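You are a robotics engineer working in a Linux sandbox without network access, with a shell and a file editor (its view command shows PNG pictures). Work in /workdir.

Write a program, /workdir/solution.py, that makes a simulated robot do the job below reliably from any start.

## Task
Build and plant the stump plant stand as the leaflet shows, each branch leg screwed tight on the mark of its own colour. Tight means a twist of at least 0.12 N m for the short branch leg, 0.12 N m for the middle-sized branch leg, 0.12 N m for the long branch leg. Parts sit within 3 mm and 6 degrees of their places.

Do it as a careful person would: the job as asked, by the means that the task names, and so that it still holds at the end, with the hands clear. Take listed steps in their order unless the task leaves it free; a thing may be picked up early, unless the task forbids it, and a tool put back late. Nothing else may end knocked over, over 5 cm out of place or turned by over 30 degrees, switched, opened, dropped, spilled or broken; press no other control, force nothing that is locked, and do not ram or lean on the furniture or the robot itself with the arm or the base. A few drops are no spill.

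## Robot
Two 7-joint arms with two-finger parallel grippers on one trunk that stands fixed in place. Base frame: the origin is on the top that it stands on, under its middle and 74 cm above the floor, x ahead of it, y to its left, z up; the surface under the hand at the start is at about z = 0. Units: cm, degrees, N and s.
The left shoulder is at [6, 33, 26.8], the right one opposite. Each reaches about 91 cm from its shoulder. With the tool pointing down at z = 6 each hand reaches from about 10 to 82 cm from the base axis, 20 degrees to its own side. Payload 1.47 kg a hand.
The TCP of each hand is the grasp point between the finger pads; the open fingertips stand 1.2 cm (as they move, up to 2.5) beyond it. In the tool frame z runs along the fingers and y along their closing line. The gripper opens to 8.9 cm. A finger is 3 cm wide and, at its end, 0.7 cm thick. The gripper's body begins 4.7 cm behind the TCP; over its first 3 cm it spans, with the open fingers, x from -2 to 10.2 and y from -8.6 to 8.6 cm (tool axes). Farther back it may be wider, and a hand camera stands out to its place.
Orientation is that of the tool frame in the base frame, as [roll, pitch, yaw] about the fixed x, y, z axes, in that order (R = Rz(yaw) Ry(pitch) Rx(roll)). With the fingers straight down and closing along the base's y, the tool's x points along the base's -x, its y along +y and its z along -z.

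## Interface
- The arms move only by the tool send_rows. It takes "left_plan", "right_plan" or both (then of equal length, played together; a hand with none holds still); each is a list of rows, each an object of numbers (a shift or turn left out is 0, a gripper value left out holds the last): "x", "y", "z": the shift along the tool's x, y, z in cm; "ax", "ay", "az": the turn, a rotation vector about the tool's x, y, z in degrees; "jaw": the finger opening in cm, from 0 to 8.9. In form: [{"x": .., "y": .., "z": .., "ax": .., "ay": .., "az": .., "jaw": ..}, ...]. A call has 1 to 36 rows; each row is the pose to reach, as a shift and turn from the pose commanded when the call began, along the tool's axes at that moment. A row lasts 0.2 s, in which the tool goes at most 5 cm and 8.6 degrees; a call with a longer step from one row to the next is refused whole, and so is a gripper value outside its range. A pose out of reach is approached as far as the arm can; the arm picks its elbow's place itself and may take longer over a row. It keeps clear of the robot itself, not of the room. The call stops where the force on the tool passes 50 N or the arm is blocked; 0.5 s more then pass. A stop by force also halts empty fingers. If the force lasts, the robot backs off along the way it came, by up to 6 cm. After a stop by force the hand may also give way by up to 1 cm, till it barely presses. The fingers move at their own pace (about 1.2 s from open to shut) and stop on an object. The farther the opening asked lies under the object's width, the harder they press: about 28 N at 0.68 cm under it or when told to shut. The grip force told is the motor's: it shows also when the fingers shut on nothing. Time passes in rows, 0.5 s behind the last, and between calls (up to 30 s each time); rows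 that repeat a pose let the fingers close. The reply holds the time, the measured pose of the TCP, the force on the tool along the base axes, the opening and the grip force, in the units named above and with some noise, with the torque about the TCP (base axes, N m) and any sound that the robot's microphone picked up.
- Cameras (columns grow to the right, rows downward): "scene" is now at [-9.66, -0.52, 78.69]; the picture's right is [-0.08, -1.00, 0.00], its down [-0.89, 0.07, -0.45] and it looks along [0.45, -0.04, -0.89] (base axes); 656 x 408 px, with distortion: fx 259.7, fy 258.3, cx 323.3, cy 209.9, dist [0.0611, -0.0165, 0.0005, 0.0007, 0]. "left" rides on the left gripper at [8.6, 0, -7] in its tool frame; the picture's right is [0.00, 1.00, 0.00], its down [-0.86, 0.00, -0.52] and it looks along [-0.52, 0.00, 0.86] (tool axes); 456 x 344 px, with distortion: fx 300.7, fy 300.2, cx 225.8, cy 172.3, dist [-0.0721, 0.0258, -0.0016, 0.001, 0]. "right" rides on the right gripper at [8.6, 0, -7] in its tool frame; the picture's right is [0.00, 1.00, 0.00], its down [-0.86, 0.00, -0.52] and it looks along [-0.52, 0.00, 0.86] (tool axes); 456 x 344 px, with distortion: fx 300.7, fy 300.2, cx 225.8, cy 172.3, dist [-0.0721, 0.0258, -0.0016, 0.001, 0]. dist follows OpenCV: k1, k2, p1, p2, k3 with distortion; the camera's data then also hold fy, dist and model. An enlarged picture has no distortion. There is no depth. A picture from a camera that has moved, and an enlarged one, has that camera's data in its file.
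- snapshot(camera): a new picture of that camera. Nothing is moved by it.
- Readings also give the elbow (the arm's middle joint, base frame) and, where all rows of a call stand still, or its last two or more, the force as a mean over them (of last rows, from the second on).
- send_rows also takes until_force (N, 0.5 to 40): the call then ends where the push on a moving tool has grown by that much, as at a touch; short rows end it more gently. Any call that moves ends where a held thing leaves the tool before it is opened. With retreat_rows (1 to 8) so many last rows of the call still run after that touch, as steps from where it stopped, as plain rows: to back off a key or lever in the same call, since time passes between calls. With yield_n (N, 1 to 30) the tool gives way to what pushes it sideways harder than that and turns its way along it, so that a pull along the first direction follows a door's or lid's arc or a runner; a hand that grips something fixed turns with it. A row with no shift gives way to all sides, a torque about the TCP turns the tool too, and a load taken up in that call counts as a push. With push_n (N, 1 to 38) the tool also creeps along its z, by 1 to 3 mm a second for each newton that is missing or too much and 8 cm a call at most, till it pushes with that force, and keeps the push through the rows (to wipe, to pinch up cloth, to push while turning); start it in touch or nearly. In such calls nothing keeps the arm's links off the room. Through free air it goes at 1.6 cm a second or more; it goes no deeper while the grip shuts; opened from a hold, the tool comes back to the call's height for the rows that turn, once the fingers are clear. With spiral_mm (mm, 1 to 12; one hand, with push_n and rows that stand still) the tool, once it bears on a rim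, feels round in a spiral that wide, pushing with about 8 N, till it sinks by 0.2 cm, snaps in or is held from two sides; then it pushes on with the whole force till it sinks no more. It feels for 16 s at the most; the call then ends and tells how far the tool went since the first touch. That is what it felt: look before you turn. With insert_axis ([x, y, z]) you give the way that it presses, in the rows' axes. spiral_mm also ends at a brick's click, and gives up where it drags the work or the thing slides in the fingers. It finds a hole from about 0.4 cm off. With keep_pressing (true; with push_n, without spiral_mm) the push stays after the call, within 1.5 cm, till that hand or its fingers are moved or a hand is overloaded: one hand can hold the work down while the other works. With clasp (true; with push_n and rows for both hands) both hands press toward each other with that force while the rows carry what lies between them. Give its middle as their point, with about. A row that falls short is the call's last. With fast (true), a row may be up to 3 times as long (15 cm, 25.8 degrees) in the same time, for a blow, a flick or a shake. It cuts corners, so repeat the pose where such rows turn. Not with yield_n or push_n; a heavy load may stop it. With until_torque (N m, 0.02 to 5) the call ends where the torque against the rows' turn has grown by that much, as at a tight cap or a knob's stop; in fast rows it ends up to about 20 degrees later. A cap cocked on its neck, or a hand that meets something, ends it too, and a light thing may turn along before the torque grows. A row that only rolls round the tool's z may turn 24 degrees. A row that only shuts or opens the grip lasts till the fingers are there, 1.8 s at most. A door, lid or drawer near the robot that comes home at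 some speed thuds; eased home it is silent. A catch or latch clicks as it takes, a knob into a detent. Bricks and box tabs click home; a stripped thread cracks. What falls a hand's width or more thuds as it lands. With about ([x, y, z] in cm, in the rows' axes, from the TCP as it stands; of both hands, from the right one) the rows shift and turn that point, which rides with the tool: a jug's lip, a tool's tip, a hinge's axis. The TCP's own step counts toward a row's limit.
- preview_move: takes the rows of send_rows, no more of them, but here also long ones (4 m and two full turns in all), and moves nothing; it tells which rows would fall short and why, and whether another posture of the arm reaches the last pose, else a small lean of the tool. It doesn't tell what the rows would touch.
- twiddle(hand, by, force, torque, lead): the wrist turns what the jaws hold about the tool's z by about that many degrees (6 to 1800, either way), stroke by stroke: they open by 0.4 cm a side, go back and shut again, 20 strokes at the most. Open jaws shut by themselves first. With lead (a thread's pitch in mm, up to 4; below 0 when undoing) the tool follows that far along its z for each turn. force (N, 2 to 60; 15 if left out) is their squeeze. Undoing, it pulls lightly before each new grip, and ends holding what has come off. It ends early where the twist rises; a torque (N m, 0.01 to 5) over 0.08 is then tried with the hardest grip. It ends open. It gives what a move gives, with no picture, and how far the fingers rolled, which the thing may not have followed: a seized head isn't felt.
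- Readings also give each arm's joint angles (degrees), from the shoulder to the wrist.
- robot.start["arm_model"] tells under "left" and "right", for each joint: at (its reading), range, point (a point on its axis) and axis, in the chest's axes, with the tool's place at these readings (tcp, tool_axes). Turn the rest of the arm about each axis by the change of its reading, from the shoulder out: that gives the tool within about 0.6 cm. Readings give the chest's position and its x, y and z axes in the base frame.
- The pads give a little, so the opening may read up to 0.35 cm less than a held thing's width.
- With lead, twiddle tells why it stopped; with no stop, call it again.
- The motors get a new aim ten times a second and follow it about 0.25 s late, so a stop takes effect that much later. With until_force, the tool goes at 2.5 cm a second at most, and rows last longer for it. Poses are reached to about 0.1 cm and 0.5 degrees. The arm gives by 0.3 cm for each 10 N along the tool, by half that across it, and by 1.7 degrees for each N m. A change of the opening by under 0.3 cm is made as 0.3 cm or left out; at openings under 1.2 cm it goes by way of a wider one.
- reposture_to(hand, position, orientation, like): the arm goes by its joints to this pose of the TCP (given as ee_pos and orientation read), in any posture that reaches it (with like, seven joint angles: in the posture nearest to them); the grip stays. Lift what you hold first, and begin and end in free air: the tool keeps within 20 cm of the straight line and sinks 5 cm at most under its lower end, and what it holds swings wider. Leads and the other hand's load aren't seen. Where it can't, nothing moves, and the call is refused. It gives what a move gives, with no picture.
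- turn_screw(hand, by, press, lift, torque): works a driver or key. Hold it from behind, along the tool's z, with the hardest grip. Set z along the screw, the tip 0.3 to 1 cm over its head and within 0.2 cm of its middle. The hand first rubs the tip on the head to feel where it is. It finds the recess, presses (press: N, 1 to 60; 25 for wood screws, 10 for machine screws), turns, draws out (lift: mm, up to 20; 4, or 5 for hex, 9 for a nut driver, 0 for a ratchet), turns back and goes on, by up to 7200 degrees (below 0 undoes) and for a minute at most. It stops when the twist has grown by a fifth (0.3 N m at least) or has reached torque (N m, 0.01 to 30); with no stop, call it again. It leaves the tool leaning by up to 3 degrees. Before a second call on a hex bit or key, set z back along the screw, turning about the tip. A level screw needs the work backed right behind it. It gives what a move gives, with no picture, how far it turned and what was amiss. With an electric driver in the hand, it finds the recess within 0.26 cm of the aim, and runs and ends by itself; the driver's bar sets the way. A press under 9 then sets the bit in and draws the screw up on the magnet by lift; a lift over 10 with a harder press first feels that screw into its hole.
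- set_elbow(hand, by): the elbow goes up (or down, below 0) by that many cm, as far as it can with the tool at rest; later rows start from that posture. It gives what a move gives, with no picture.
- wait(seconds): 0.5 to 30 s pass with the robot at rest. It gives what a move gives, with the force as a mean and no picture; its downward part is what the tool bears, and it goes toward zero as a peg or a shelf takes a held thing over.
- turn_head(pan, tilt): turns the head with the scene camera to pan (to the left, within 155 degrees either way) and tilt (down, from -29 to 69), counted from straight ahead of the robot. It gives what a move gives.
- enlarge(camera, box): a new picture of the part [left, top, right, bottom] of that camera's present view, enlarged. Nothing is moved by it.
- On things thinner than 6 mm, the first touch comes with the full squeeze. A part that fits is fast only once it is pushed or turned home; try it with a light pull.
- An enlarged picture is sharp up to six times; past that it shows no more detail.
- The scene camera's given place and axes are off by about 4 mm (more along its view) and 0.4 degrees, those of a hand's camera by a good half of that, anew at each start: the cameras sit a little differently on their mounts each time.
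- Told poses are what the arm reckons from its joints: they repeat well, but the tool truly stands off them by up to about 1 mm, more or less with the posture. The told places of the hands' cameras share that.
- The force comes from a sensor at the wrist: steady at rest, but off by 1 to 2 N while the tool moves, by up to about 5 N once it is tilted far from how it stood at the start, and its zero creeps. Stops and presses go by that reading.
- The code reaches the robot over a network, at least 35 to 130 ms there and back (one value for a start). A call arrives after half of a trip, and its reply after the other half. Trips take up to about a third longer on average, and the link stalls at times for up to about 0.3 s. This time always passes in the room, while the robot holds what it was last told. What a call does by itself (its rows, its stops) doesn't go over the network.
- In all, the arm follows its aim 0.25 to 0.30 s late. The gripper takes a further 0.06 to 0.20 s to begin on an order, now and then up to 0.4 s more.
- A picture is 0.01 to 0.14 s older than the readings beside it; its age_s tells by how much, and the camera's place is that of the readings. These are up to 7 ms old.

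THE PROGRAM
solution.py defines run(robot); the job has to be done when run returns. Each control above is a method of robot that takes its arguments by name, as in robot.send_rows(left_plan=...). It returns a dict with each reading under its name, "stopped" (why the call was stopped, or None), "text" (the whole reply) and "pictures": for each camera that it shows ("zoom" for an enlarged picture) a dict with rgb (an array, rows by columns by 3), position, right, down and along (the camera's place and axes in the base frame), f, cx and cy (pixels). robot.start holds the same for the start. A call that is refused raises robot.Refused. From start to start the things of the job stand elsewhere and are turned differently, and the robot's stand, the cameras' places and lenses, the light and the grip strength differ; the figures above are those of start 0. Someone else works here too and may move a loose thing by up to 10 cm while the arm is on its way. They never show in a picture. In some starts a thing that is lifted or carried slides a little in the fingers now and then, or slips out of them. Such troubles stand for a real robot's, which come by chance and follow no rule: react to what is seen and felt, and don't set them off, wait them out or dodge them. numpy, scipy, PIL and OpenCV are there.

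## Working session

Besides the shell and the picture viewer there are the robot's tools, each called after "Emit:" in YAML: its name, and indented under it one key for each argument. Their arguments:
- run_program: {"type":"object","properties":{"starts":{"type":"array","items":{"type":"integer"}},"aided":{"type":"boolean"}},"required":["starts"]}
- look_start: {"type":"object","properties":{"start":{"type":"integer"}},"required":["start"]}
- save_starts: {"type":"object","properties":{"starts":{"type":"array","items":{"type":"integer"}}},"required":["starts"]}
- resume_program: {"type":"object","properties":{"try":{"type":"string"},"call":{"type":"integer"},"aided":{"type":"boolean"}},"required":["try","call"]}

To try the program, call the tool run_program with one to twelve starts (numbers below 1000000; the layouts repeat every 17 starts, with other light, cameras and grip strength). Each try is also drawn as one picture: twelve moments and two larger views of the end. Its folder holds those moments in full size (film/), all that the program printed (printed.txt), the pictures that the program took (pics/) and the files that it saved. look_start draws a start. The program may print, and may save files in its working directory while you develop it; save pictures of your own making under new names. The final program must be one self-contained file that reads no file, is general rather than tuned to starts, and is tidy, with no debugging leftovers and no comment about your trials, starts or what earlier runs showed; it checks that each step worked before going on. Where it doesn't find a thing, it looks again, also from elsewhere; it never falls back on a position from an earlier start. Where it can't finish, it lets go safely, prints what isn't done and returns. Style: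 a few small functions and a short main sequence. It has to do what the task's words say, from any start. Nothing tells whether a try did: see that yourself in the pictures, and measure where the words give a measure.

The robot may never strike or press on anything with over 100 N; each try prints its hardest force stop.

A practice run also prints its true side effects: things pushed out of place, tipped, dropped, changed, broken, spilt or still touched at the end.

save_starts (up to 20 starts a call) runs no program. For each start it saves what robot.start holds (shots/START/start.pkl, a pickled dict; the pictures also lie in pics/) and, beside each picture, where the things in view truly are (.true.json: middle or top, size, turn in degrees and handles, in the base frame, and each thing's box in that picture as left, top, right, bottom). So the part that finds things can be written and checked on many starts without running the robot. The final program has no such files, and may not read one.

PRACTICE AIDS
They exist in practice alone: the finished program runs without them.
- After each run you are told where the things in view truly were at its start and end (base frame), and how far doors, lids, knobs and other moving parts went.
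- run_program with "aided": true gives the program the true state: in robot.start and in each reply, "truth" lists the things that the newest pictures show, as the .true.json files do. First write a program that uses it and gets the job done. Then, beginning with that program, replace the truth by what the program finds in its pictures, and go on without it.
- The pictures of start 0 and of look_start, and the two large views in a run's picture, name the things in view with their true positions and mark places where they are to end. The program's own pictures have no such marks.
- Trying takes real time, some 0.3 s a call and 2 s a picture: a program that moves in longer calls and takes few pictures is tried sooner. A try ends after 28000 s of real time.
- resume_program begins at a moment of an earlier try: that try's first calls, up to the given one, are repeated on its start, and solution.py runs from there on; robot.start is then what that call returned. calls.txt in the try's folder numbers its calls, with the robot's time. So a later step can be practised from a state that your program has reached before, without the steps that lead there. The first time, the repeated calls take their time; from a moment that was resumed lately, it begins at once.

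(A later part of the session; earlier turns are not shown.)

```bash
cd /workdir && cat src/a_head.py src/b_shapes.py src/c_vision.py
```

```text
"""Builds and plants the stump plant stand.

Lengths are in cm and angles in degrees; a pose is a 4x4 matrix in the base frame.
"""
import copy
import itertools
from collections import namedtuple

import cv2
import numpy as np
from scipy.optimize import least_squares
from scipy.spatial.transform import Rotation

inv = np.linalg.inv
norm = np.linalg.norm


class Setback(Exception):
    """A step did not work and has to be taken again."""


# ---------------------------------------------------------------- poses

def frame(position=(0, 0, 0), turn=(0, 0, 0)):
    """The pose with this position and rotation vector."""
    pose = np.eye(4)
    pose[:3, :3] = Rotation.from_rotvec(turn, degrees=True).as_matrix()
    pose[:3, 3] = position
    return pose


def twist(pose):
    """The position and rotation vector of a pose, as six numbers."""
    return np.r_[pose[:3, 3], Rotation.from_matrix(pose[:3, :3]).as_rotvec(degrees=True)]


def spin(angle):
    return frame(turn=(0, 0, angle))


def lifted(pose, by):
    return frame((0, 0, by)) @ pose


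def placed(pose, points):
    return np.asarray(points) @ pose[:3, :3].T + pose[:3, 3]


def heading(vector):
    return np.degrees(np.arctan2(vector[1], vector[0]))


def lean(pose):
    """The angle between a pose's z axis and the vertical."""
    return np.degrees(np.arccos(np.clip(pose[2, 2], -1, 1)))


def apart(one, other):
    """The level distance between two poses."""
    return norm(one[:2, 3] - other[:2, 3])


def hand_pose(position, yaw, tilt=0):
    """Fingers down with the camera on the side of yaw; a tilt above 0 brings the camera lower."""
    return frame(position, (0, 0, yaw)) @ frame(turn=(180, 0, 0)) @ frame(turn=(0, -tilt, 0))


# ---------------------------------------------------------------- the things

SIDES = 32


class Solid:
    """A surface lofted through rings (z, half size, colour up to the next ring), from the foot round to the top."""

    def __init__(self, rings, at=(0, 0), square=False):
        angle = np.arange(SIDES) * 2 * np.pi / SIDES
        unit = np.c_[np.cos(angle), np.sin(angle)]
        unit = unit / np.abs(unit).max(1, keepdims=True) if square else unit * 1.003
        coarse = np.array([np.r_[np.broadcast_to(size, 2), z] for z, size, _ in rings], float)
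        step = max(0.5, np.ptp(coarse[:, 2]) / 12)
        cuts = np.ceil(np.abs(np.diff(coarse[:, 2])) / step).clip(1).astype(int)
        fine = np.vstack([np.linspace(a, b, n, endpoint=False) for a, b, n in zip(coarse, coarse[1:], cuts)]
                         + [coarse[-1]])
        self.pose = frame((*at, 0))
        self.band = np.repeat(np.arange(len(cuts)), cuts)
        self.colours = [colour for _, _, colour in rings[:-1]]
        self.points = np.dstack([fine[:, None, :2] * unit, np.tile(fine[:, 2:], SIDES)])
        rising = np.diff(fine[:, 2]) > 0
        self.floors, self.ceilings = fine[:-1, 2][rising], fine[1:, 2][rising]
        self.halves = np.maximum(fine[:-1, :2], fine[1:, :2])[rising]
        self.corners = self.halves.min(1) * (not square)

    def distance(self, points):
        """How far points in its own frame are from a stack of rounded slabs that encloses it."""
        out = np.abs(points[:, None, :2]) - self.halves + self.corners[:, None]
        side = norm(out.clip(0), axis=2) + out.max(2).clip(None, 0) - self.corners
        over = np.maximum(self.floors - points[:, 2:], points[:, 2:] - self.ceilings)
        return (np.hypot(side.clip(0), over.clip(0)) + np.maximum(side, over).clip(None, 0)).min(1)


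def leg_shape(length, colour):
    return [Solid([(0, 0, 'bark'), (0, 1.15, colour), (0.6, 1.15, colour), (0.6, 1.1, 'bark'),
                   (length, 1.1, 'bark'), (length, 0.48, 'brass'), (length + 0.8, 0.48, 'brass'),
                   (length + 1, 0.3, 'brass'), (length + 1, 0, None)])]


def pot_shape(colour):
    return [Solid([(0, 0, colour), (0, 1.65, colour), (3.05, 2.1, colour), (3.05, 2.4, colour), (4.1, 2.4, colour),
                   (4.1, 2.05, colour), (0.5, 1.4, 'black'), (0.5, 0, None)])]


def plant_shape(colour, outline):
    return [Solid([(0, 0, 'black'), (0, 1.3, 'black'), (3.1, 1.83, 'grit')] + [(z, r, colour) for z, r in outline])]


MARKS = {'red': -90, 'yellow': 30, 'blue': 150}
STUDS = {colour: spin(angle) @ frame((5, 0, 5)) for colour, angle in MARKS.items()}
STUMP = [Solid([(0, 0, 'bark'), (0, 8.4, 'bark'), (2, 7.6, 'bark'), (5, 7.15, 'bark'), (5, 6.8, 'wood'), (5, 0, None)])]
STUMP += [Solid([(5.01, 1.4, colour), (5.01, 0.3, 'brass'), (5.8, 0.3, 'brass'), (5.8, 0, None)], stud[:2, 3])
          for colour, stud in STUDS.items()]
STRIP = [Solid([(0, 0, 'plank'), (0, (8.5, 2.5), 'plank'), (1.2, (8.5, 2.5), 'plank'), (1.2, 0, None)], square=True)]
STRIP += [Solid([(1.21, 0.27, 'plank'), (2.1, 0.27, 'plank'), (2.1, 0, None)], (x, 0)) for x in (-6, 0, 6)]

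SHAPES = {
    'leaflet': [Solid([(0, (21, 9.65), 'white'), (26.5, (21, 0.1), None)], square=True)],
    'wall': [Solid([(0, (20, 150), 'room'), (150, (20, 150), None)], (-20, 0), square=True)],
    'bench': [Solid([(0, (150, 40), 'room'), (16, (150, 40), 'room'), (16, (150, 25), 'room'), (40, (150, 25), None)],
                    (0, 40), square=True)],
    'post': [Solid([(0, 5.4, 'room'), (5.5, 5.4, 'room'), (9, 4.2, None)]),
             Solid([(8, (9.8, 2.8), 'room'), (12, (9.8, 2.8), None)], (-2.3, 0), square=True)],
    'stump': STUMP,
    'strip': STRIP,
    'slice': [Solid([(0, 0, 'wood'), (0, (3.95, 2.65), 'bark'), (0, (4.2, 2.9), 'bark'), (2, (4.2, 2.9), 'bark'),
                     (2, (3.95, 2.65), 'wood'), (2, 1.85, 'wood'), (1.7, 1.85, 'wood'), (1.7, 0, None)])],
    'saucer': [Solid([(0, 0, 'white'), (0, 1.7, 'white'), (0.5, 1.7, 'white'), (0.5, 2.62, 'white'),
                      (1.6, 2.62, 'white'), (1.6, 2.35, 'white'), (0.6, 2.35, 'white'), (0.6, 0, None)])],
    'orange pot': pot_shape('orange'),
    'blue pot': pot_shape('navy'),
    'yellow pot': pot_shape('yellow'),
    'rosette': plant_shape('purple', [(3.1, 0.7), (4.3, 1.6), (5.8, 0.6), (5.8, 0)]),
    'barrel cactus': plant_shape('green', [(3.1, 1.0), (3.9, 1.55), (4.7, 1.7), (5.5, 1.5), (6.2, 0.8), (6.4, 0)]),
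    'column cactus': plant_shape('teal', [(3.1, 1.15), (7.1, 1.15), (7.7, 0.8), (8, 0)]),
    'long leg': leg_shape(8.3, 'blue'),
    'middle leg': leg_shape(5.7, 'yellow'),
    'short leg': leg_shape(3.1, 'red'),
}


class Thing:
    """A part or a piece of furniture, with the pose of the middle of its foot."""

    def __init__(self, kind, pose, solids=None):
        self.kind, self.pose, self.solids = kind, pose, list(solids or SHAPES[kind])
        self.height = self.solids[0].points[..., 2].max()

    def at(self, pose):
        return Thing(self.kind, pose, self.solids)

    def lofts(self):
        return [placed(self.pose @ solid.pose, solid.points) for solid in self.solids]

    def points(self):
        return np.vstack(self.lofts()).reshape(-1, 3)

    def middle(self):
        return placed(self.pose, (0, 0, self.height / 2))

    def radius(self):
        return norm(self.points() - self.middle(), axis=1).max()

    def join(self, other):
        for solid in map(copy.copy, other.solids):
            solid.pose = inv(self.pose) @ other.pose @ solid.pose
            self.solids.append(solid)


def gaps(balls, things):
    """For each set of balls (x, y, z, radius), its least distance from the things, counted up to 4 cm."""
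    flat = balls.reshape(-1, 4)
    gap = np.full(len(flat), 4.0)
    for thing in things:
        points = thing.points()
        reach = flat[:, 3:] + 4
        near = np.flatnonzero(((flat[:, :3] > points.min(0) - reach) & (flat[:, :3] < points.max(0) + reach)).all(1))
        for solid in thing.solids if len(near) else ():
            distance = solid.distance(placed(inv(thing.pose @ solid.pose), flat[near, :3]))
            gap[near] = np.minimum(gap[near], distance - flat[near, 3])
    return gap.reshape(balls.shape[:-1]).min(-1)


# ---------------------------------------------------------------- pictures

class Picture:
    """An undistorted picture with its camera's pose and, for each pixel, the odds of each colour."""

    def __init__(self, data, mount=np.eye(4)):
        self.rgb = cv2.GaussianBlur(data['rgb'].astype(np.float32), (0, 0), 0.7)
        self.size = np.array(self.rgb.shape[1::-1])
        axes = Rotation.from_matrix(np.c_[data['right'], data['down'], data['along']])
        self.told = frame(data['position'], axes.as_rotvec(degrees=True))
        self.pose = self.told @ mount
        self.focus, self.centre = data['f'], np.array([data['cx'], data['cy']])
        self.open = np.ones(self.rgb.shape[:2], np.uint8)
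        self.odds = None

    def project(self, points):
        local = placed(inv(self.pose), points)
        return self.focus * local[..., :2] / local[..., 2:].clip(1) + self.centre

    def scale(self, points):
        """Pixels to the cm at these points."""
        return self.focus / placed(inv(self.pose), points)[..., 2].clip(1)

    def at_height(self, pixels, z):
        slope = (pixels - self.centre) / self.focus
        rays = np.concatenate([slope, np.ones_like(slope[..., :1])], -1) @ self.pose[:3, :3].T
        return self.pose[:3, 3] + rays * (z - self.pose[2, 3]) / rays[..., 2:].clip(None, -0.05)

    def read(self, layer, pixels):
        """The values of a layer at these pixels, 0 outside the picture."""
        x, y = np.moveaxis(np.rint(pixels).astype(int), -1, 0)
        inside = (x >= 0) & (y >= 0) & (x < self.size[0]) & (y < self.size[1])
        return layer[y.clip(0, self.size[1] - 1), x.clip(0, self.size[0] - 1)] * inside

    def area(self, points):
        """The mask of what the hull of these points covers."""
        mask = np.zeros_like(self.open)
        cv2.fillConvexPoly(mask, cv2.convexHull(self.project(points).clip(-9000, 9000).astype(np.int32)), 1)
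        return mask > 0

    def hide(self, balls):
        """Leave out what these balls (x, y, z, radius) cover."""
        local = placed(inv(self.pose), balls[:, :3])
        for ball in balls[local[:, 2] > balls[:, 3] + 1]:
            self.open[self.area(ball[:3] + ball[3] * BALL)] = 0

    def sort_colours(self, table_colour):
        tone = tones(self.rgb, table_colour).reshape(-1, 3)
        odds = np.empty((len(COLOURS), len(tone)), np.float32)
        for row, (mean, spread) in zip(odds, COLOURS.values()):
            whiten = np.zeros((3, 3), np.float32)
            whiten[np.tril_indices(3)] = spread
            off = (tone - np.float32(mean)) @ whiten
            row[:] = np.prod(whiten.diagonal()) * (1 + np.einsum('ij,ij->i', off, off) / 9) ** -6
        odds /= odds.sum(0) + 1
        self.odds = dict(zip(COLOURS, odds.reshape(-1, *self.open.shape)))


BALL = np.array([p / norm(p) for p in itertools.product((-1, -0.4, 0.4, 1), repeat=3)])


def tones(rgb, table_colour):
    """Brightness and two hues, as logarithms against the table's colour."""
    red, green, blue = np.moveaxis(np.log(rgb / np.float32(table_colour) + np.float32(0.1)), -1, 0)
    return np.stack([(red + green + blue) / 3, red - green, blue - green], -1)


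def facing(points, picture):
    """Which faces of a loft are turned towards the camera."""
    onward = np.roll(points, -1, 1)
    normals = np.cross(onward[:-1] - points[1:], onward[1:] - points[:-1])
    return np.einsum('ijk,ijk->ij', normals, picture.pose[:3, 3] - points[:-1]) > 1e-9


def draw(things, picture):
    """Numbers each pixel by the band of the things that it should show; gives the bands' colours too."""
    colours, quads, numbers, heights = ['table'], [], [], []
    for thing in things:
        for solid, points in zip(thing.solids, thing.lofts()):
            row, side = np.nonzero(facing(points, picture))
            corners = row[:, None] + [0, 0, 1, 1], (side[:, None] + [0, 1, 1, 0]) % SIDES
            quads.append(picture.project(points)[corners])
            heights.append(points[..., 2][corners].mean(1))
            numbers.append(solid.band[row] + len(colours))
            colours += solid.colours
    quads, numbers = np.rint(np.vstack(quads).clip(-9000, 9000) * 16).astype(np.int32), np.hstack(numbers).tolist()
    bands = np.zeros(picture.open.shape, np.uint16)
    for k in np.argsort(np.hstack(heights)):
        cv2.fillConvexPoly(bands, quads[k], numbers[k], shift=4)
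    return bands, np.array(colours)


def spread_out(pixels, count):
    return pixels[np.random.default_rng(0).permutation(len(pixels))[:count]]


def match(thing, picture, reach):
    """Slides a thing up to reach to where the picture's colours agree best with it: its score and pose there."""
    middle = thing.middle()
    scale = picture.scale(middle)
    bands, colours = draw([thing], picture)
    left, top, width, height = cv2.boundingRect((bands > 0).astype(np.uint8))
    if not width:
        return 0, thing.pose
    rim = int(0.5 * scale) + 1
    bands = np.pad(bands[top:top + height, left:left + width], rim)
    around = cv2.dilate(bands, np.ones((2 * rim + 1,) * 2)) * (bands == 0)
    steps = np.linspace(-reach, reach, 2 * int(np.clip(reach / 0.2, 4, 11)) + 1) * scale
    shifts = np.array(list(itertools.product(steps, steps)))
    agree, seen, spill, whole = 0, 0, 0, 0
    for colour in np.unique(colours[np.unique(bands)[1:]]):
        inside, outside = (np.argwhere((colours == colour)[layer])[:, ::-1] + (left - rim, top - rim)
                           for layer in (bands, around))
        weight = np.sqrt(len(inside))
        spots = spread_out(inside, 60) + shifts[:, None]
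        free = picture.read(picture.open, spots)
        agree = agree + weight * (picture.read(picture.odds[colour], spots) * free).mean(1)
        seen, whole = seen + weight * free.mean(1), whole + weight
        if len(outside):
            spots = spread_out(outside, 40) + shifts[:, None]
            spilt = picture.read(picture.odds[colour], spots) * picture.read(picture.open, spots)
            spill = spill + spilt.mean(1) * len(outside) / np.count_nonzero(around)
    scores = agree / np.maximum(seen, 0.75 * whole) - 0.5 * spill
    best = np.argmax(scores - 0.01 * norm(shifts, axis=1) / scale)
    return scores[best], frame(picture.at_height(picture.project(middle) + shifts[best], middle[2]) - middle) @ thing.pose


def outline(thing, others, picture):
    """Points on the edges that a thing should show, the edges' normals in the picture, and the colours either side."""
    bands, colours = draw([thing, *others], picture)
    starts, ends, owners, first = [], [], [], 1
    for solid, points in zip(thing.solids, thing.lofts()):
        front, number = facing(points, picture), solid.band + first
        shown = np.pad(front * number[:, None], ((1, 1), (0, 0)))
        row, side = np.nonzero((shown[:-1] != shown[1:]) & (np.diff(np.r_[0, number, 0]) != 0)[:, None])
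        starts.append(points[row, side])
        ends.append(points[row, (side + 1) % SIDES])
        owners.append(np.c_[shown[row, side], shown[row + 1, side]])
        row, side = np.nonzero(front != np.roll(front, 1, 1))
        starts.append(points[row, side])
        ends.append(points[row + 1, side])
        owners.append(np.c_[number[row], number[row]])
        first += len(solid.colours)
    starts, ends, owners = np.vstack(starts), np.vstack(ends), np.vstack(owners)
    points = (starts + ends) / 2
    along = picture.project(ends) - picture.project(starts)
    length = norm(along, axis=1)
    normals = along[:, ::-1] * (1, -1) / length[:, None].clip(1e-6)
    probes = picture.project(points)[:, None] + np.array([-1.6, 1.6])[:, None] * normals[:, None]
    sides = picture.read(bands, probes)
    own = ((sides[:, :, None] == owners[:, None]) & (owners[:, None] > 0)).any((1, 2))
    keep = own & (sides[:, 0] != sides[:, 1]) & picture.read(picture.open, probes).all(1) & (length > 0.3)
    return points[keep], normals[keep], colours[sides[keep]]


def edge_strengths(picture, pixels, normals, colours, offsets):
    """How much each place along each normal looks like the edge between the two colours."""
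    lines = pixels[:, None] + offsets[:, None] * normals[:, None]
    strands = [(lines + side * normals[:, None, ::-1] * (1, -1)).astype(np.float32) for side in (-1.2, 0, 1.2)]

    def across(layer):
        return np.mean([cv2.remap(layer, strand, None, cv2.INTER_LINEAR, borderMode=cv2.BORDER_REPLICATE)
                        for strand in strands], 0)

    shade = across(np.sqrt(picture.rgb))
    strength = norm(np.gradient(shade, offsets, axis=1), axis=2)
    change = np.zeros_like(strength)
    for colour in set(colours.flat) & set(picture.odds):
        odds = np.pad(across(picture.odds[colour]), ((0, 0), (4, 4)), 'edge')
        change += (odds[:, 8:] - odds[:, :-8]) * np.diff((colours == colour).astype(int))
    return strength * (0.5 + change.clip(-0.4, 1.5) * 0.7)


def fit(thing, others, picture, slack, axes=None, reach=0.35):
    """Lays a thing's outline on the picture's edges, with this slack along and about three axes through its middle.

    Gives the pose, the share of the outline that found an edge, and the matched points.
    """
    pivot = frame(thing.middle())
    pivot[:3, :3] = np.eye(3) if axes is None else axes[:3, :3]
    slack, moved = np.array(slack, float), np.zeros(6)
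    for span in (reach, reach / 2):
        trial = thing.at(pivot @ frame(moved[:3], moved[3:]) @ inv(pivot) @ thing.pose)
        points, normals, colours = outline(trial, others, picture)
        if len(points) < 12:
            return thing.pose, 0, None
        pixels, span = picture.project(points), max(3, span * picture.scale(trial.middle()))
        offsets = np.arange(-np.ceil(span) - 2, np.ceil(span) + 2.1, 0.5)
        strength = edge_strengths(picture, pixels, normals, colours, offsets)
        peaks = strength * (strength >= np.maximum(np.roll(strength, 1, 1), np.roll(strength, -1, 1)))
        slopes = np.transpose([((picture.project(placed(pivot @ frame(d[:3], d[3:]) @ inv(pivot), points)) - pixels)
                                * normals).sum(1) * 100 for d in np.eye(6) / 100]) * slack
        trust = np.where((colours == 'bark').any(1) & (colours != 'bark').any(1), 0.6, 1)
        step, start = np.zeros(6), moved / slack.clip(1e-9)
        for blur in np.geomspace(span, 0.8, 8):
            expected = slopes @ step
            votes = peaks.clip(0, 1) * np.exp(-0.5 * ((offsets - expected[:, None]) / blur) ** 2)
            chosen = offsets[votes.argmax(1)]
            near = strength ** 2 * (np.abs(offsets - chosen[:, None]) < 1.1) + 1e-9
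            found = near @ offsets / near.sum(1)
            weight = trust * votes.max(1).clip(0, 0.5)
            step = np.linalg.solve((slopes.T * weight) @ slopes + np.eye(6), slopes.T @ (weight * found) - start)
        moved = moved + step * slack
    pose = pivot @ frame(moved[:3], moved[3:]) @ inv(pivot) @ thing.pose
    share = np.mean(votes.max(1) > 0.08)
    return pose, share, (placed(inv(trial.pose), points), pixels + found[:, None] * normals, normals, weight)
```

```bash
cd /workdir && cat src/c_colours.py src/d_arm.py src/e_cell.py dev/t_det.py dev/train0.py dev/colfit.py
```

```text
# Mean tone of each colour, and the factors that whiten its spread.
COLOURS = {
    'yellow': ((0.13, 0.20, -0.79), (4.3, 10.1, 26.8, -0.5, 0.7, 5.4)),
    'bark': ((-0.60, 0.23, -0.09), (3.8, -6.0, 13.2, -11.4, 2.8, 14.2)),
    'blue': ((0.02, -0.31, 0.68), (5.6, 1.3, 19.4, 0.8, 23.3, 17.6)),
    'brass': ((-0.51, 0.26, -0.71), (3.0, 4.5, 17.7, -1.1, 2.3, 3.0)),
    'red': ((-0.14, 0.93, 0.01), (5.1, 1.7, 9.8, -7.8, 4.2, 15.5)),
    'wood': ((0.22, 0.28, -0.22), (5.4, 10.9, 25.5, -1.1, 11.6, 14.3)),
    'black': ((-1.34, 0.09, -0.10), (5.0, -2.7, 22.0, -8.5, -4.1, 17.0)),
    'white': ((0.33, 0.08, 0.09), (4.4, 4.6, 30.6, -17.2, 3.3, 22.4)),
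    'orange': ((-0.41, 0.60, -0.16), (3.8, 12.4, 14.7, -3.1, 12.1, 13.2)),
    'table': ((0.12, -0.02, 0.01), (5.6, 3.6, 31.5, -1.9, 3.8, 33.7)),
    'navy': ((-0.58, -0.29, 0.36), (3.3, -12.5, 13.6, -6.1, 12.1, 7.2)),
    'plank': ((-0.07, 0.33, -0.25), (5.1, 2.8, 31.5, 3.0, 7.8, 19.5)),
    'grit': ((-0.30, 0.11, 0.05), (3.8, 7.1, 27.8, -13.7, -1.1, 22.9)),
    'purple': ((-0.34, 0.17, 0.31), (3.5, 13.9, 28.0, -1.1, -10.8, 19.2)),
    'teal': ((-0.44, -0.33, 0.02), (4.3, -2.8, 10.4, -21.2, 3.1, 17.5)),
    'green': ((-0.31, -0.22, -0.41), (4.2, 10.5, 18.9, -10.3, -5.6, 8.6)),
}

# ---------------------------------------------------------------- the arms

# Balls (link, x, y, z, radius) that enclose the right arm when it stands straight up, from its base axis.
ARM_BALLS = np.array([
    (0, 0, 0, 0, 6.6), (0, -6.5, 0, 3.5, 3.5), (0, 0, 0, 6, 5.4), (0, 0, 0, 10.5, 5.4), (0, 0, 0, 15, 5.4),
    (1, 0, 0, 20, 5.5), (1, 0, 1, 26.8, 5.8),
    (2, 0, 8, 26.8, 5.6), (2, 0, 8, 32, 5.4), (2, 0, 6.5, 37, 5.3), (2, 0, 1, 40, 5), (2, 0, 0, 45, 5),
    (3, 1, 1, 50, 5.2), (3, 5.2, -0.5, 56.1, 5.2), (3, 5.2, 4, 55.5, 5),
    (4, 5.2, -6, 56.1, 4.9), (4, 1.5, -6, 61, 4.7), (4, -2, -4.5, 66, 4.7), (4, -2.5, 0, 68, 4.6), (4, -2.5, 0, 73, 4.5),
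    (5, -2.5, 0, 78, 4.7), (5, -2.5, 2.5, 84, 4.7), (5, -2.5, -2.5, 84, 4.7), (5, -2.5, 3, 90.3, 4.6),
    (5, -2.5, -3, 90.3, 4.6),
    (6, -6, 0, 90.3, 4.5), (6, -10.1, 0, 88.5, 4.6), (6, -10.1, 0, 94, 4.5)])
# Balls (x, y, z, radius) in the tool frame for the gripper's body and the camera.
BODY_BALLS = np.array(
    [(0.3, y, -7.3, 2.7) for y in (-2.6, 0, 2.6)] + [(0, y, z, 3.9) for y in (-1.5, 1.5) for z in (-11, -16)]
    + [(-3.8, 0, -10, 2.3), (5.5, 0, -10.8, 2.2), (9.1, -1, -8.3, 2.4), (9.1, 1, -8.3, 2.4)])
POLE_BALLS = np.linspace((0, 0, 11, 2.3), (-13, 0, 68, 2.3), 20)
CAMERA = frame((8.6, 0, -7), (0, -31.2, 0))
PARKED = np.array([26, -12, 0, 30, 0, 5, 0])
OPEN = 8.9


def fingertip(width):
    """How far the fingertips stand beyond the TCP."""
    return np.sqrt(30.25 - (width / 2 - 0.9) ** 2) - 3


def finger_balls(width):
    y, z = width / 2, fingertip(width)
    one = [(x, y + 0.35, z - 0.35, 0.35) for x in (-1.25, -0.4, 0.4, 1.25)]
    one += [(x, y + 0.67, z - back, 0.67) for x in (-0.95, 0, 0.95) for back in (1.3, 2.5, 3.7)]
    one += [(0, y + 1.3, z - 5.2, 1.1), (0, y + 2.3, z - 6.5, 1.1), (0, y + 3.3, -5.9, 1.3)]
    return np.vstack([one, np.multiply(one, (1, -1, 1, 1))])


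def carried(poses, balls):
    """Balls given in a frame, for each of that frame's poses."""
    centres = balls[:, :3] @ poses[:, :3, :3].transpose(0, 2, 1) + poses[:, None, :3, 3]
    return np.concatenate([centres, np.broadcast_to(balls[:, 3:], (*centres.shape[:2], 1))], 2)


def ball_gaps(balls, others):
    spans = norm(balls[:, :, None, :3] - others[..., None, :, :3], axis=3)
    return (spans - balls[:, :, None, 3] - others[..., None, :, 3]).min((1, 2))


class Arm:
    """The kinematics and the shape of one arm, for many postures at once."""

    def __init__(self, start, side):
        model = start['arm_model'][side]
        chest = np.vstack([np.c_[np.transpose(start['chest axes']), start['chest position']], (0, 0, 0, 1)])
        tool = chest @ frame(model['tcp'], Rotation.from_matrix(np.transpose(model['tool_axes'])).as_rotvec(degrees=True))
        self.low, self.high = np.transpose(model['range']) + np.array([[4], [-4]])
        self.low[3] = 31
        self.base = placed(chest, model['point'][0]) * (1, 1, 0)
        self.mirror = 1 if side == 'right' else -1
        self.screws = np.zeros((7, 4, 4))
        for screw, axis, point in zip(self.screws, model['axis'], placed(chest, model['point'])):
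            screw[:3, :3] = np.cross(np.eye(3), chest[:3, :3] @ axis / norm(axis))
            screw[:3, 3] = -screw[:3, :3] @ point
        straighten = self.links(-np.array([model['at']]))[0]
        self.screws = straighten[:7] @ self.screws @ inv(straighten[:7])
        self.tool = straighten[7] @ tool

    def links(self, joints):
        """How far each link is displaced from the straight posture."""
        angle = np.radians(joints)[..., None, None]
        turns = np.eye(4) + np.sin(angle) * self.screws + (1 - np.cos(angle)) * (self.screws @ self.screws)
        still = np.broadcast_to(np.eye(4), (len(joints), 4, 4))
        return np.stack(list(itertools.accumulate(turns.transpose(1, 0, 2, 3), np.matmul, initial=still)), 1)

    def poses(self, joints):
        return self.links(joints)[:, 7] @ self.tool

    def guesses(self, poses, wrist):
        """Elbow-up joint angles near these tool poses, with the forearm rolled by wrist."""
        joints = np.tile([0., 10, 0, 130, wrist, 40 * np.cos(np.radians(wrist)), 0], (len(poses), 1))
        joints[:, 0] = heading((poses[:, :3, 3] - 22 * poses[:, :3, 2] - self.base).T) * self.mirror
        joints[:, 6] = heading((inv(self.poses(joints)) @ poses)[:, :2, 0].T) * self.mirror
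        return joints

    def postures(self, poses, joints):
        """The joint angles for these tool poses that lie nearest to the given ones, and whether they get there."""
        joints = np.array(joints, float)
        for _ in range(25):
            links = self.links(joints)
            tool = links[:, 7] @ self.tool
            turn = Rotation.from_matrix(poses[:, :3, :3] @ tool[:, :3, :3].transpose(0, 2, 1)).as_rotvec()
            error = np.c_[poses[:, :3, 3] - tool[:, :3, 3], 20 * turn]
            screws = links[:, :7] @ self.screws @ inv(links[:, :7])
            speeds = np.dstack([(screws @ tool[:, None, :, 3:])[..., :3, 0], 20 * screws[..., [2, 0, 1], [1, 2, 0]]])
            step = np.linalg.solve(speeds @ speeds.transpose(0, 2, 1) + np.diag([1, 1, 25, 1, 2, 1, 1]),
                                   speeds @ error[..., None])[..., 0]
            joints += np.degrees(step / (np.abs(step).max(1, keepdims=True) / 0.4).clip(1))
            joints[:, :6] = joints[:, :6].clip(self.low[:6], self.high[:6])
            joints[:, 6] = (joints[:, 6] + 180) % 360 - 180
        return joints, (norm(error, axis=1) < 0.05) & (np.abs(joints[:, 6]) < self.high[6])

    def balls(self, joints, width):
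        """Balls round the links, then the gripper's body, then the fingers."""
        links = self.links(joints)
        centres = np.c_[ARM_BALLS[:, 1:4] * (1, self.mirror, 1) + self.base, np.ones(len(ARM_BALLS))]
        arm = (links[:, ARM_BALLS[:, 0].astype(int)] @ centres[..., None])[..., 0]
        arm[..., 3] = ARM_BALLS[:, 4]
        return np.concatenate([arm, carried(links[:, 7] @ self.tool, np.vstack([BODY_BALLS, finger_balls(width)]))], 1)


# ---------------------------------------------------------------- what is where

# How each kind is spotted: its telling colour, the size of that patch, the leans it may rest at, and its yaws.
Look = namedtuple('Look', 'colour patch leans yaws')
ROUND, TWOFOLD, ANY = [0], range(0, 180, 15), range(0, 360, 15)
LOOKS = {
    'leaflet': Look('white', 5, [0], TWOFOLD),
    'stump': Look('wood', 3.5, [0], ANY),
    'strip': Look('plank', 2, [0], TWOFOLD),
    'orange pot': Look('orange', 1, [0, 180, 76], ROUND),
    'blue pot': Look('navy', 1, [0, 180, 76], ROUND),
    'yellow pot': Look('yellow', 1, [0, 180, 76], ROUND),
    'rosette': Look('purple', 0.7, [0, 85], ROUND),
    'barrel cactus': Look('green', 0.7, [0, 85], ROUND),
    'column cactus': Look('teal', 0.7, [0, 80, 99], ROUND),
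    'saucer': Look('white', 1.2, [0, 180], ROUND),
    'slice': Look('wood', 1.5, [0], TWOFOLD),
    'long leg': Look('blue', 0.15, [0, 90], ROUND),
    'middle leg': Look('yellow', 0.15, [0, 90], ROUND),
    'short leg': Look('red', 0.15, [0, 90], ROUND),
}
STOCK = {kind: 3 if kind in ('slice', 'saucer') else 1 for kind in LOOKS if kind != 'leaflet'}
LIKELY, CERTAIN = 0.33, 0.55


def lying(thing):
    return 45 < lean(thing.pose) < 135


def resting(thing, spot, leaning, yaw):
    """The thing on the table with its middle over a spot."""
    thing = thing.at(spin(yaw) @ frame(turn=(0, leaning, 0)))
    return thing.at(frame((*(spot - thing.middle())[:2], -thing.points()[:, 2].min())) @ thing.pose)


def turned(thing, angle):
    return thing.at(frame(thing.middle()) @ spin(angle) @ frame(-thing.middle()) @ thing.pose)


def track(thing, picture, reach):
    """The best match near a thing's pose, a little turned if its yaw shows."""
    score, pose = match(thing, picture, reach)
    thing, angles = thing.at(pose), (-7, 0, 7) if lying(thing) or LOOKS[thing.kind].yaws != ROUND else (0,)
    return max((match(turned(thing, angle), picture, 0.6) for angle in angles), key=lambda found: found[0])


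def recognise(model, picture, pixel):
    """The score and pose of the resting thing that best explains a patch of its colour."""
    look, best = LOOKS[model.kind], (0, None)
    spot, reach = picture.at_height(pixel, min(model.height / 2, 13)), model.radius()
    for leaning in look.leans:
        trials = [resting(model, spot, leaning, yaw) for yaw in (ANY if leaning % 180 else look.yaws)]
        _, pose = max((match(trial, picture, reach * (1.4 if look.patch < 0.5 else 0.6)) for trial in trials),
                      key=lambda found: found[0])
        score, pose = track(model.at(pose), picture, 1 + reach / 10)
        if score > best[0] + 0.05:
            best = score, pose
        if best[0] > CERTAIN:
            break
    return best


def discover(model, picture, region):
    """Yields the things of a model's kind that show within a region of the picture."""
    look = LOOKS[model.kind]
    scale = picture.scale(picture.at_height(picture.size / 2, 0))
    heat = cv2.GaussianBlur(picture.odds[look.colour] * picture.open * region, (0, 0), look.patch * scale)
    for _ in range(5):
        _, peak, _, pixel = cv2.minMaxLoc(heat)
        if peak < 0.25:
            return
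        score, pose = recognise(model, picture, np.array(pixel))
        cv2.circle(heat, pixel, int((2 * look.patch + 1) * scale), 0, -1)
        if score > LIKELY:
            found = model.at(pose)
            heat[picture.area(found.points())] = 0
            yield score, found


def table_outline(pictures):
    """The pose of the table top's middle and its half sizes."""
    points = []
    for picture in pictures:
        green = cv2.blur(picture.odds['table'] * picture.open, (5, 5)) > 0.5
        _, labels, stats, _ = cv2.connectedComponentsWithStats(cv2.morphologyEx(
            green.astype(np.uint8), cv2.MORPH_OPEN, np.ones((7, 7))))
        points.append(picture.at_height(np.argwhere(labels == 1 + stats[1:, 4].argmax())[:, ::-1], 0))
    centre, size, yaw = cv2.minAreaRect(np.vstack(points)[:, :2].astype(np.float32))
    return frame((*centre, 0), (0, 0, yaw)), np.array(size) / 2

import pickle,time,sys
src=open('dev/train0.py').read(); exec(src[:src.index("if __name__")].replace("'c_vision')","'c_colours','c_vision','d_arm','e_cell')"))
def prep(st,p,r,ref=None):
    P=Picture(p)
    for side in('left','right'): P.hide(Arm(st,side).balls(np.array([r[side+'_joint angles']]),8.9)[0]+(0,0,0,1))
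    P.hide(POLE_BALLS)
    for so in SHAPES['post']: P.open[P.area(Thing('post',np.eye(4),[so]).points())]=0
    if ref is None:
        g=np.mgrid[10:46:1,-25:26:1].reshape(2,-1).T; px=P.project(np.c_[g,0*g[:,0]]); ok=P.read(P.open,px)>0; px=px[ok].astype(int); ref=np.median(P.rgb[px[:,1],px[:,0]],0)
    P.sort_colours(ref); return P,ref
def cover(P,t):
    b,_=draw([t],P); k=int(.3*P.scale(t.middle()))*2+1; P.open[cv2.dilate(b,np.ones((k,k)))>0]=0
vis=[]
for s in map(int,sys.argv[1:]):
    t0=time.time(); st,o,things=truths(s)
    W,ref=prep(st,*o['wide']); T,half=table_outline([prep(st,*o[k],ref)[0] for k in('pan45','pan-60')])
    corners=placed(T,[(x*half[0],y*half[1],z) for x in(-1,1) for y in(-1,1) for z in(0,6)])
    sc,leaf=next(discover(Thing('leaflet',np.eye(4)),W,W.area(corners)),(0,None))
    pose,share,_=fit(leaf,[],W,(2,2,0,0,0,5),reach=2.5); leaf.pose=pose
    tl=[t for t in things if t.kind=='leaflet']
    line=f"{s} table {half.round()} {heading(T[:,0]):.0f} leaf {sc:.2f} {share:.2f} {twist(pose)[[0,1,5]].round(1)} {twist(tl[0].pose)[[0,1,5]].round(1) if tl else ''} in table {twist(inv(T)@pose)[[0,1,5]].round()}"
    found=[]; log=[]; im=o['wide'][0]['rgb'].copy()
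    for k in ['wide']+[k for k in o if 'tile' in k]:
        P,_=prep(st,*o[k],ref); P.open[cv2.dilate(P.area(leaf.points()).astype(np.uint8),np.ones((5,5)))>0]=0
        for t in found: cover(P,t)
        for kind in (['stump'] if k=='wide' else STOCK):
            for sc,t in discover(Thing(kind,np.eye(4)),P,P.area(corners)):
                found.append(t); cover(P,t); t.sc=sc
    for t in found:
        c=[x for x in things if x.kind==t.kind and norm(x.middle()[:2]-t.middle()[:2])<2.5]
        if not c: log.append(f'FALSE {t.kind} {t.sc:.2f} {t.middle().round()}')
        elif abs(lean(c[0].pose)-lean(t.pose))>20 or t.sc<.45: log.append(f'{t.kind} {t.sc:.2f} lean {lean(t.pose):.0f}/{lean(c[0].pose):.0f}')
        if c: things.remove(c[0])
    print(line,f'{time.time()-t0:.0f}s\n   ',log,'missed',[t.kind for t in things if t.kind!='leaflet'])
    b,c=draw(found+[leaf],W); e=cv2.morphologyEx((b>0).astype(np.uint8),cv2.MORPH_GRADIENT,np.ones((2,2)))>0; im[e]=(255,0,255)
    cv2.polylines(im,[W.project(corners[[0,2,6,4]]).astype(np.int32)],True,(255,255,0)); vis.append(im)
while len(vis)%2: vis.append(vis[0]*0)
cv2.imwrite('/tmp/m.png',np.vstack([np.hstack(vis[i:i+2]) for i in range(0,min(4,len(vis)),2)])[...,::-1])
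# bootstrap colour statistics from the survey tiles
import pickle,cv2,numpy as np,sys,json,glob
exec(''.join(open(f'src/{n}.py').read() for n in('a_head','b_shapes','c_vision')))
NAMES={'stump foot':'stump','log slice':'slice','pot saucer':'saucer','orange thumb pot':'orange pot','blue thumb pot':'blue pot','yellow thumb pot':'yellow pot','rosette succulent':'rosette','barrel cactus':'barrel cactus','column cactus':'column cactus','short branch leg':'short leg','middle-sized branch leg':'middle leg','long branch leg':'long leg','plant stand leaflet':'leaflet','peg strip':'strip'}
def from_truth(t):
    k=NAMES[t['name']]; h=max(s.points[...,2].max() for s in SHAPES[k])
    if t['tilt']>45: T=frame(t['centre'],(0,0,t['yaw']))@frame(turn=(0,t['tilt'],0))@frame((0,0,-h/2))
    else: T=frame([*t['centre'][:2],t['foot_top_z'][0]],(0,0,t['yaw']))
    return Thing(k,T)
def truths(s):
    st,o=pickle.load(open(f'data/survey{s}.pkl','rb')); out=[]
    for tr in [st.get('truth',[])]+[r['truth'] for p,r in o.values()]:
        for t in tr:
            if t['name'] in NAMES:
                th=from_truth(t)
                if not any(x.kind==th.kind and apart(x.pose,th.pose)<1 for x in out): out.append(th)
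    if not any(t.kind=='strip' for t in out):
        L=[t for t in out if t.kind=='long leg'][0]; out.append(Thing('strip',L.pose@frame((6,0,-1.2))))
    return st,o,out
if __name__=='__main__':
  S={}; vis=[]
  for s in range(17):
    st,o,things=truths(s)
    w=o['wide'][0]; P=Picture(w); g=np.mgrid[10:46:1,-25:26:1].reshape(2,-1).T; px=P.project(np.c_[g,0*g[:,0]]).astype(int)
    ref=np.median(P.rgb[px[:,1],px[:,0]],0); print(s,len(things),ref.round())
    for k in o:
        if 'tile' not in k: continue
        P=Picture(o[k][0]); tn=tones(P.rgb,ref)
        non=(np.hypot(tn[...,1],tn[...,2]).clip(0,.15)/.15).clip(0,1); non=np.maximum(non,(np.abs(tn[...,0]-.1).clip(.3,.6)-.3)/.3)
        ths=[t for t in things if t.kind!='leaflet' and np.all((P.project(t.points()).min(0)>10)&(P.project(t.points()).max(0)<P.size-10))]
        if len(ths)<2: continue
        bands,cols=draw(ths,P); m=(bands>0).astype(np.float32); ring=cv2.dilate(m,np.ones((9,9)))-m
        t=m/m.sum()-ring/ring.sum(); r=cv2.matchTemplate(cv2.copyMakeBorder(non.astype(np.float32),14,14,14,14,0),t,cv2.TM_CCORR)
        dy,dx=np.array(np.unravel_index(r.argmax(),r.shape))-14; P.centre=P.centre+(dx,dy)
        for th in ths:
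            b,c=draw([th],P); m=b>0; ring=(cv2.dilate(m.astype(np.uint8),np.ones((9,9)))>0)&~m
            if non[ring].mean()>.45 and th.kind not in('stump',) and 'leg' not in th.kind or (tn[m][:,0].mean()>.3 and th.kind!='saucer'): continue
            allb,allc=draw(ths,P); lab=allc[allb]
            for col in set(c[1:]):
                mm=cv2.erode(((c[b]==col)&(lab==col)).astype(np.uint8),np.ones((2,2) if col in('brass','grit') or 'leg' in th.kind else (3,3)))>0
                v=tn[mm]; S.setdefault(col,[]).append(v[np.random.permutation(len(v))[:150]])
            if non[ring].mean()<.3: v=tn[(cv2.dilate(m.astype(np.uint8),np.ones((25,25)))>0)&~(cv2.dilate((allb>0).astype(np.uint8),np.ones((5,5)))>0)]; S.setdefault('table',[]).append(v[np.random.permutation(len(v))[:150]])
        if k=='tile11' and s in(1,8,13,5):
            b,c=draw(ths,P); e=cv2.morphologyEx(b,cv2.MORPH_GRADIENT,np.ones((2,2)))>0; im=o[k][0]['rgb'].copy(); im[e]=(im[e]+np.array([255,0,255]))//2; vis.append(im)
  pickle.dump({k:np.vstack(v) for k,v in S.items()},open('data/tones0.pkl','wb'))
  cv2.imwrite('/tmp/m.png',np.vstack([np.hstack(vis[:2]),np.hstack(vis[2:4])])[...,::-1])
  for k,v in S.items():
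    v=np.vstack(v); print(k,len(v),np.median(v,0).round(2),(1.48*np.median(np.abs(v-np.median(v,0)),0)).round(2))
import pickle,numpy as np,sys
S=pickle.load(open(sys.argv[1],'rb')); out='\n# Mean tone of each colour, and the factors that whiten its spread.\nCOLOURS = {\n'
FLOOR=np.diag([.12,.022,.025])**2
for k,v in S.items():
    m=np.median(v,0); C=np.diag((1.48*np.median(np.abs(v-m),0))**2)+FLOOR
    for i in range(15):
        d=np.einsum('ij,jk,ik->i',v-m,np.linalg.inv(C),v-m); w=(d<10)*8/(5+d); m=w@v/w.sum(); C=((v-m).T*w)@(v-m)/(d<10).sum()*1.05+FLOOR
    W=np.linalg.cholesky(np.linalg.inv(C))
    out+="    '%s': ((%s), (%s)),\n"%(k,', '.join('%.2f'%x for x in m),', '.join('%.1f'%x for x in W[np.tril_indices(3)]))
out=out.replace('-0.00','0.00').replace('-0.0,','0.0,')+'}\n'; print(out); open('src/c_colours.py','w').write(out)
```

View /workdir/start0/pics/000_scene.png

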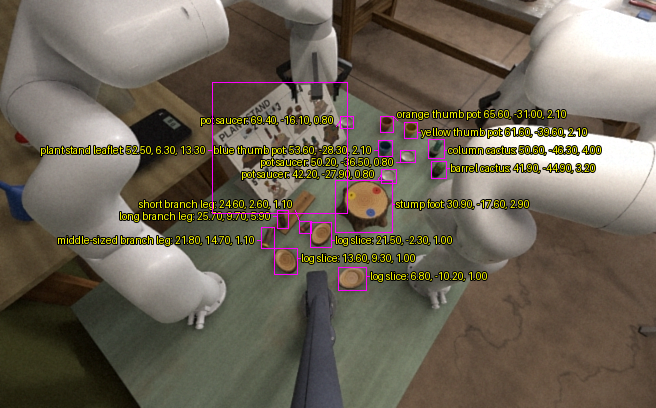

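```bash
cd /workdir && nproc && free -g && cat dev/base0.py dev/boot.py && python3 - <<'E'
import pickle,cv2,numpy as np
ims=[]
for s in (0,4,8,12):
    st,o=pickle.load(open(f'data/survey{s}.pkl','rb'))
    ims.append(o['wide'][0]['rgb'])
cv2.imwrite('/tmp/m.png',np.vstack([np.hstack(ims[:2]),np.hstack(ims[2:])])[...,::-1])
E
```

```text
2
               total        used        free      shared  buff/cache   available
Mem:               3           0           3           0           0           3
Swap:              0           0           0
import numpy as np, time, pickle
from scipy.spatial.transform import Rotation as Rot
def unit(v): v=np.asarray(v,float); return v/np.linalg.norm(v)
def down(yaw, tilt=0):
    "tool x (camera side) points along yaw; tilt>0 leans the fingers away from the camera side"
    return Rot.from_euler('z',yaw+180,degrees=True).as_matrix()@np.diag([-1.,1,-1])@Rot.from_euler('y',-tilt,degrees=True).as_matrix()
class B:
    def __init__(s,robot):
        s.robot=robot; s.r=dict(robot.start); s.log=[]
    def call(s,name,**kw):
        r=getattr(s.robot,name)(**kw); s.r.update(r); 
        if r.get('stopped') and 'asked' not in r['stopped']: print('  stopped',name,r['stopped'][:90])
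        return r
    def pose(s,h):
        return np.array(s.r[h+'_ee_pos']),Rot.from_euler('xyz',s.r[h+'_orientation'],degrees=True).as_matrix()
    def rows(s,h,p,R,step=4.5,astep=8,jaw=None):
        p0,R0=s.pose(h)
        if R is None: R=R0
        d=R0.T@(np.array(p,float)-p0); a=Rot.from_matrix(R0.T@R).as_rotvec(degrees=True)
        n=int(max(1,np.ceil(np.linalg.norm(d)/step),np.ceil(np.linalg.norm(a)/astep)))
        out=[]
        for i in range(1,n+1):
            row=dict(zip(('x','y','z','ax','ay','az'),map(float,np.r_[d,a]*i/n)))
            if jaw is not None: row['jaw']=jaw
            out.append(row)
        return out
    def move(s,h,p,R=None,step=4.5,astep=8,jaw=None,**kw):
        while True:
            rows=s.rows(h,p,R,step,astep,jaw)
            r=s.call('send_rows',**{h+'_plan':rows[:36]},**kw)
            if len(rows)<=36 or r['stopped']: return r
    def shift(s,h,d,**kw): return s.move(h,s.pose(h)[0]+d,None,**kw)
    def jaw(s,h,w): return s.call('send_rows',**{h+'_plan':[{'jaw':w}]})
    def repost(s,h,p,R,like=None):
        kw={} if like is None else {'like':list(map(float,like))}
        return s.call('reposture_to',hand=h,position=list(map(float,p)),orientation=list(map(float,Rot.from_matrix(R).as_euler('xyz',degrees=True))),**kw)
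    def snap(s,c): return s.call('snapshot',camera=c)['pictures'][c]
    def zoom(s,c,box): return s.call('enlarge',camera=c,box=[float(b) for b in box])['pictures']['zoom']
    def show(s,h,tag=''):
        r=s.r; print(tag,'t',r['time_s'],r[h+'_ee_pos'],r[h+'_orientation'],'F',r[h+'_ft_force'],'T',r[h+'_ft_torque'],'w',r[h+'_grip_width'],r[h+'_grip_force'],'q',r[h+'_joint angles'])
    def truth(s,name): return [t for t in s.r['truth'] if name in t['name']]
def project(pic,P):
    d=np.asarray(P,float)-pic['position']; z=d@pic['along']; x=d@pic['right']/z; y=d@pic['down']/z
    if 'dist' in pic:
        k1,k2,p1,p2,k3=pic['dist']; r2=x*x+y*y; g=1+k1*r2+k2*r2*r2+k3*r2**3
        x,y=x*g+2*p1*x*y+p2*(r2+2*x*x), y*g+p1*(r2+2*y*y)+2*p2*x*y
    return np.stack([pic['f']*x+pic['cx'],pic.get('fy',pic['f'])*y+pic['cy']],-1)
def extra(r):
    return [l for l in r['text'].split('\n') if not any(l.startswith(k) for k in ('left_','right_','chest','head','time_s'))]
import pickle,cv2,numpy as np,sys,json,glob
exec(open('src/a_head.py').read()+open('src/b_shapes.py').read())
```

View /tmp/m.png

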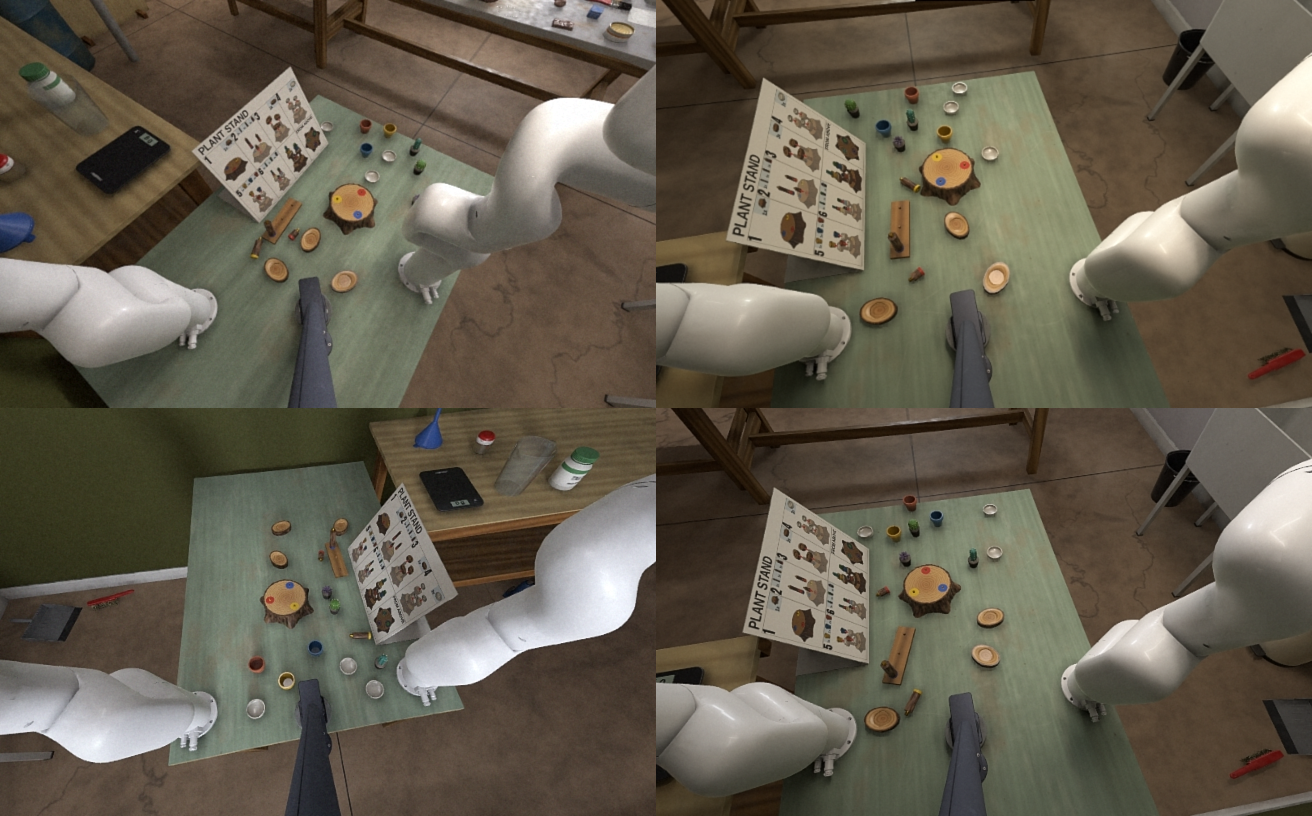

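```bash
cd /workdir && for d in runs/*; do echo "$d $(wc -l < $d/calls.txt) $(ls $d | tr '\n' ' ')"; done | head -40
```

```text
runs/002_start1  pics 
runs/003_start5 9 calls.txt film film.png pics printed.txt solution.py 
runs/004_start0 6 calls.txt film film.png pics printed.txt solution.py 
runs/004_start11 6 calls.txt film film.png pics printed.txt solution.py 
runs/004_start5 6 calls.txt film film.png pics printed.txt solution.py 
runs/004_start8 6 calls.txt film film.png pics printed.txt solution.py 
runs/005_start5 18 calls.txt film film.png pics printed.txt solution.py 
runs/006_start5 55 calls.txt film film.png geo.pkl pics printed.txt solution.py 
runs/007_start5 26 calls.txt film film.png pics printed.txt solution.py 
runs/008_start5 88 calls.txt film film.png log.txt pics printed.txt solution.py 
runs/009_start5 67 calls.txt film film.png log.txt pics printed.txt solution.py 
runs/010_start5 147 calls.txt film film.png log.txt pics printed.txt solution.py 
runs/011_start0 12 calls.txt film film.png log.txt pano.pkl pics printed.txt solution.py 
runs/011_start13 12 calls.txt film film.png log.txt pano.pkl pics printed.txt solution.py 
runs/011_start8 12 calls.txt film film.png log.txt pano.pkl pics printed.txt solution.py 
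runs/012_start13 21 arms.pkl calls.txt film film.png log.txt pics printed.txt solution.py 
runs/014_start8 23 calls.txt film film.png log.txt pics printed.txt solution.py survey.pkl 
runs/015_start0 23 calls.txt film film.png log.txt pics printed.txt solution.py survey.pkl 
runs/015_start1 23 calls.txt film film.png log.txt pics printed.txt solution.py survey.pkl 
runs/015_start2 23 calls.txt film film.png log.txt pics printed.txt solution.py survey.pkl 
runs/015_start3 23 calls.txt film film.png log.txt pics printed.txt solution.py survey.pkl 
runs/015_start4 23 calls.txt film film.png log.txt pics printed.txt solution.py survey.pkl 
runs/015_start5 23 calls.txt film film.png log.txt pics printed.txt solution.py survey.pkl 
runs/015_start6 23 calls.txt film film.png log.txt pics printed.txt solution.py survey.pkl 
runs/015_start7 23 calls.txt film film.png log.txt pics printed.txt solution.py survey.pkl 
runs/016_start10 22 calls.txt film film.png log.txt pics printed.txt solution.py survey.pkl 
runs/016_start11 23 calls.txt film film.png log.txt pics printed.txt solution.py survey.pkl 
runs/016_start12 22 calls.txt film film.png log.txt pics printed.txt solution.py survey.pkl 
runs/016_start13 23 calls.txt film film.png log.txt pics printed.txt solution.py survey.pkl 
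runs/016_start14 23 calls.txt film film.png log.txt pics printed.txt solution.py survey.pkl 
runs/016_start15 23 calls.txt film film.png log.txt pics printed.txt solution.py survey.pkl 
runs/016_start16 23 calls.txt film film.png log.txt pics printed.txt solution.py survey.pkl 
runs/016_start9 23 calls.txt film film.png log.txt pics printed.txt solution.py survey.pkl 
runs/017_start15 6 calls.txt film film.png log.txt pics post.pkl printed.txt solution.py bash: runs/002_start1/calls.txt: No such file or directory
```

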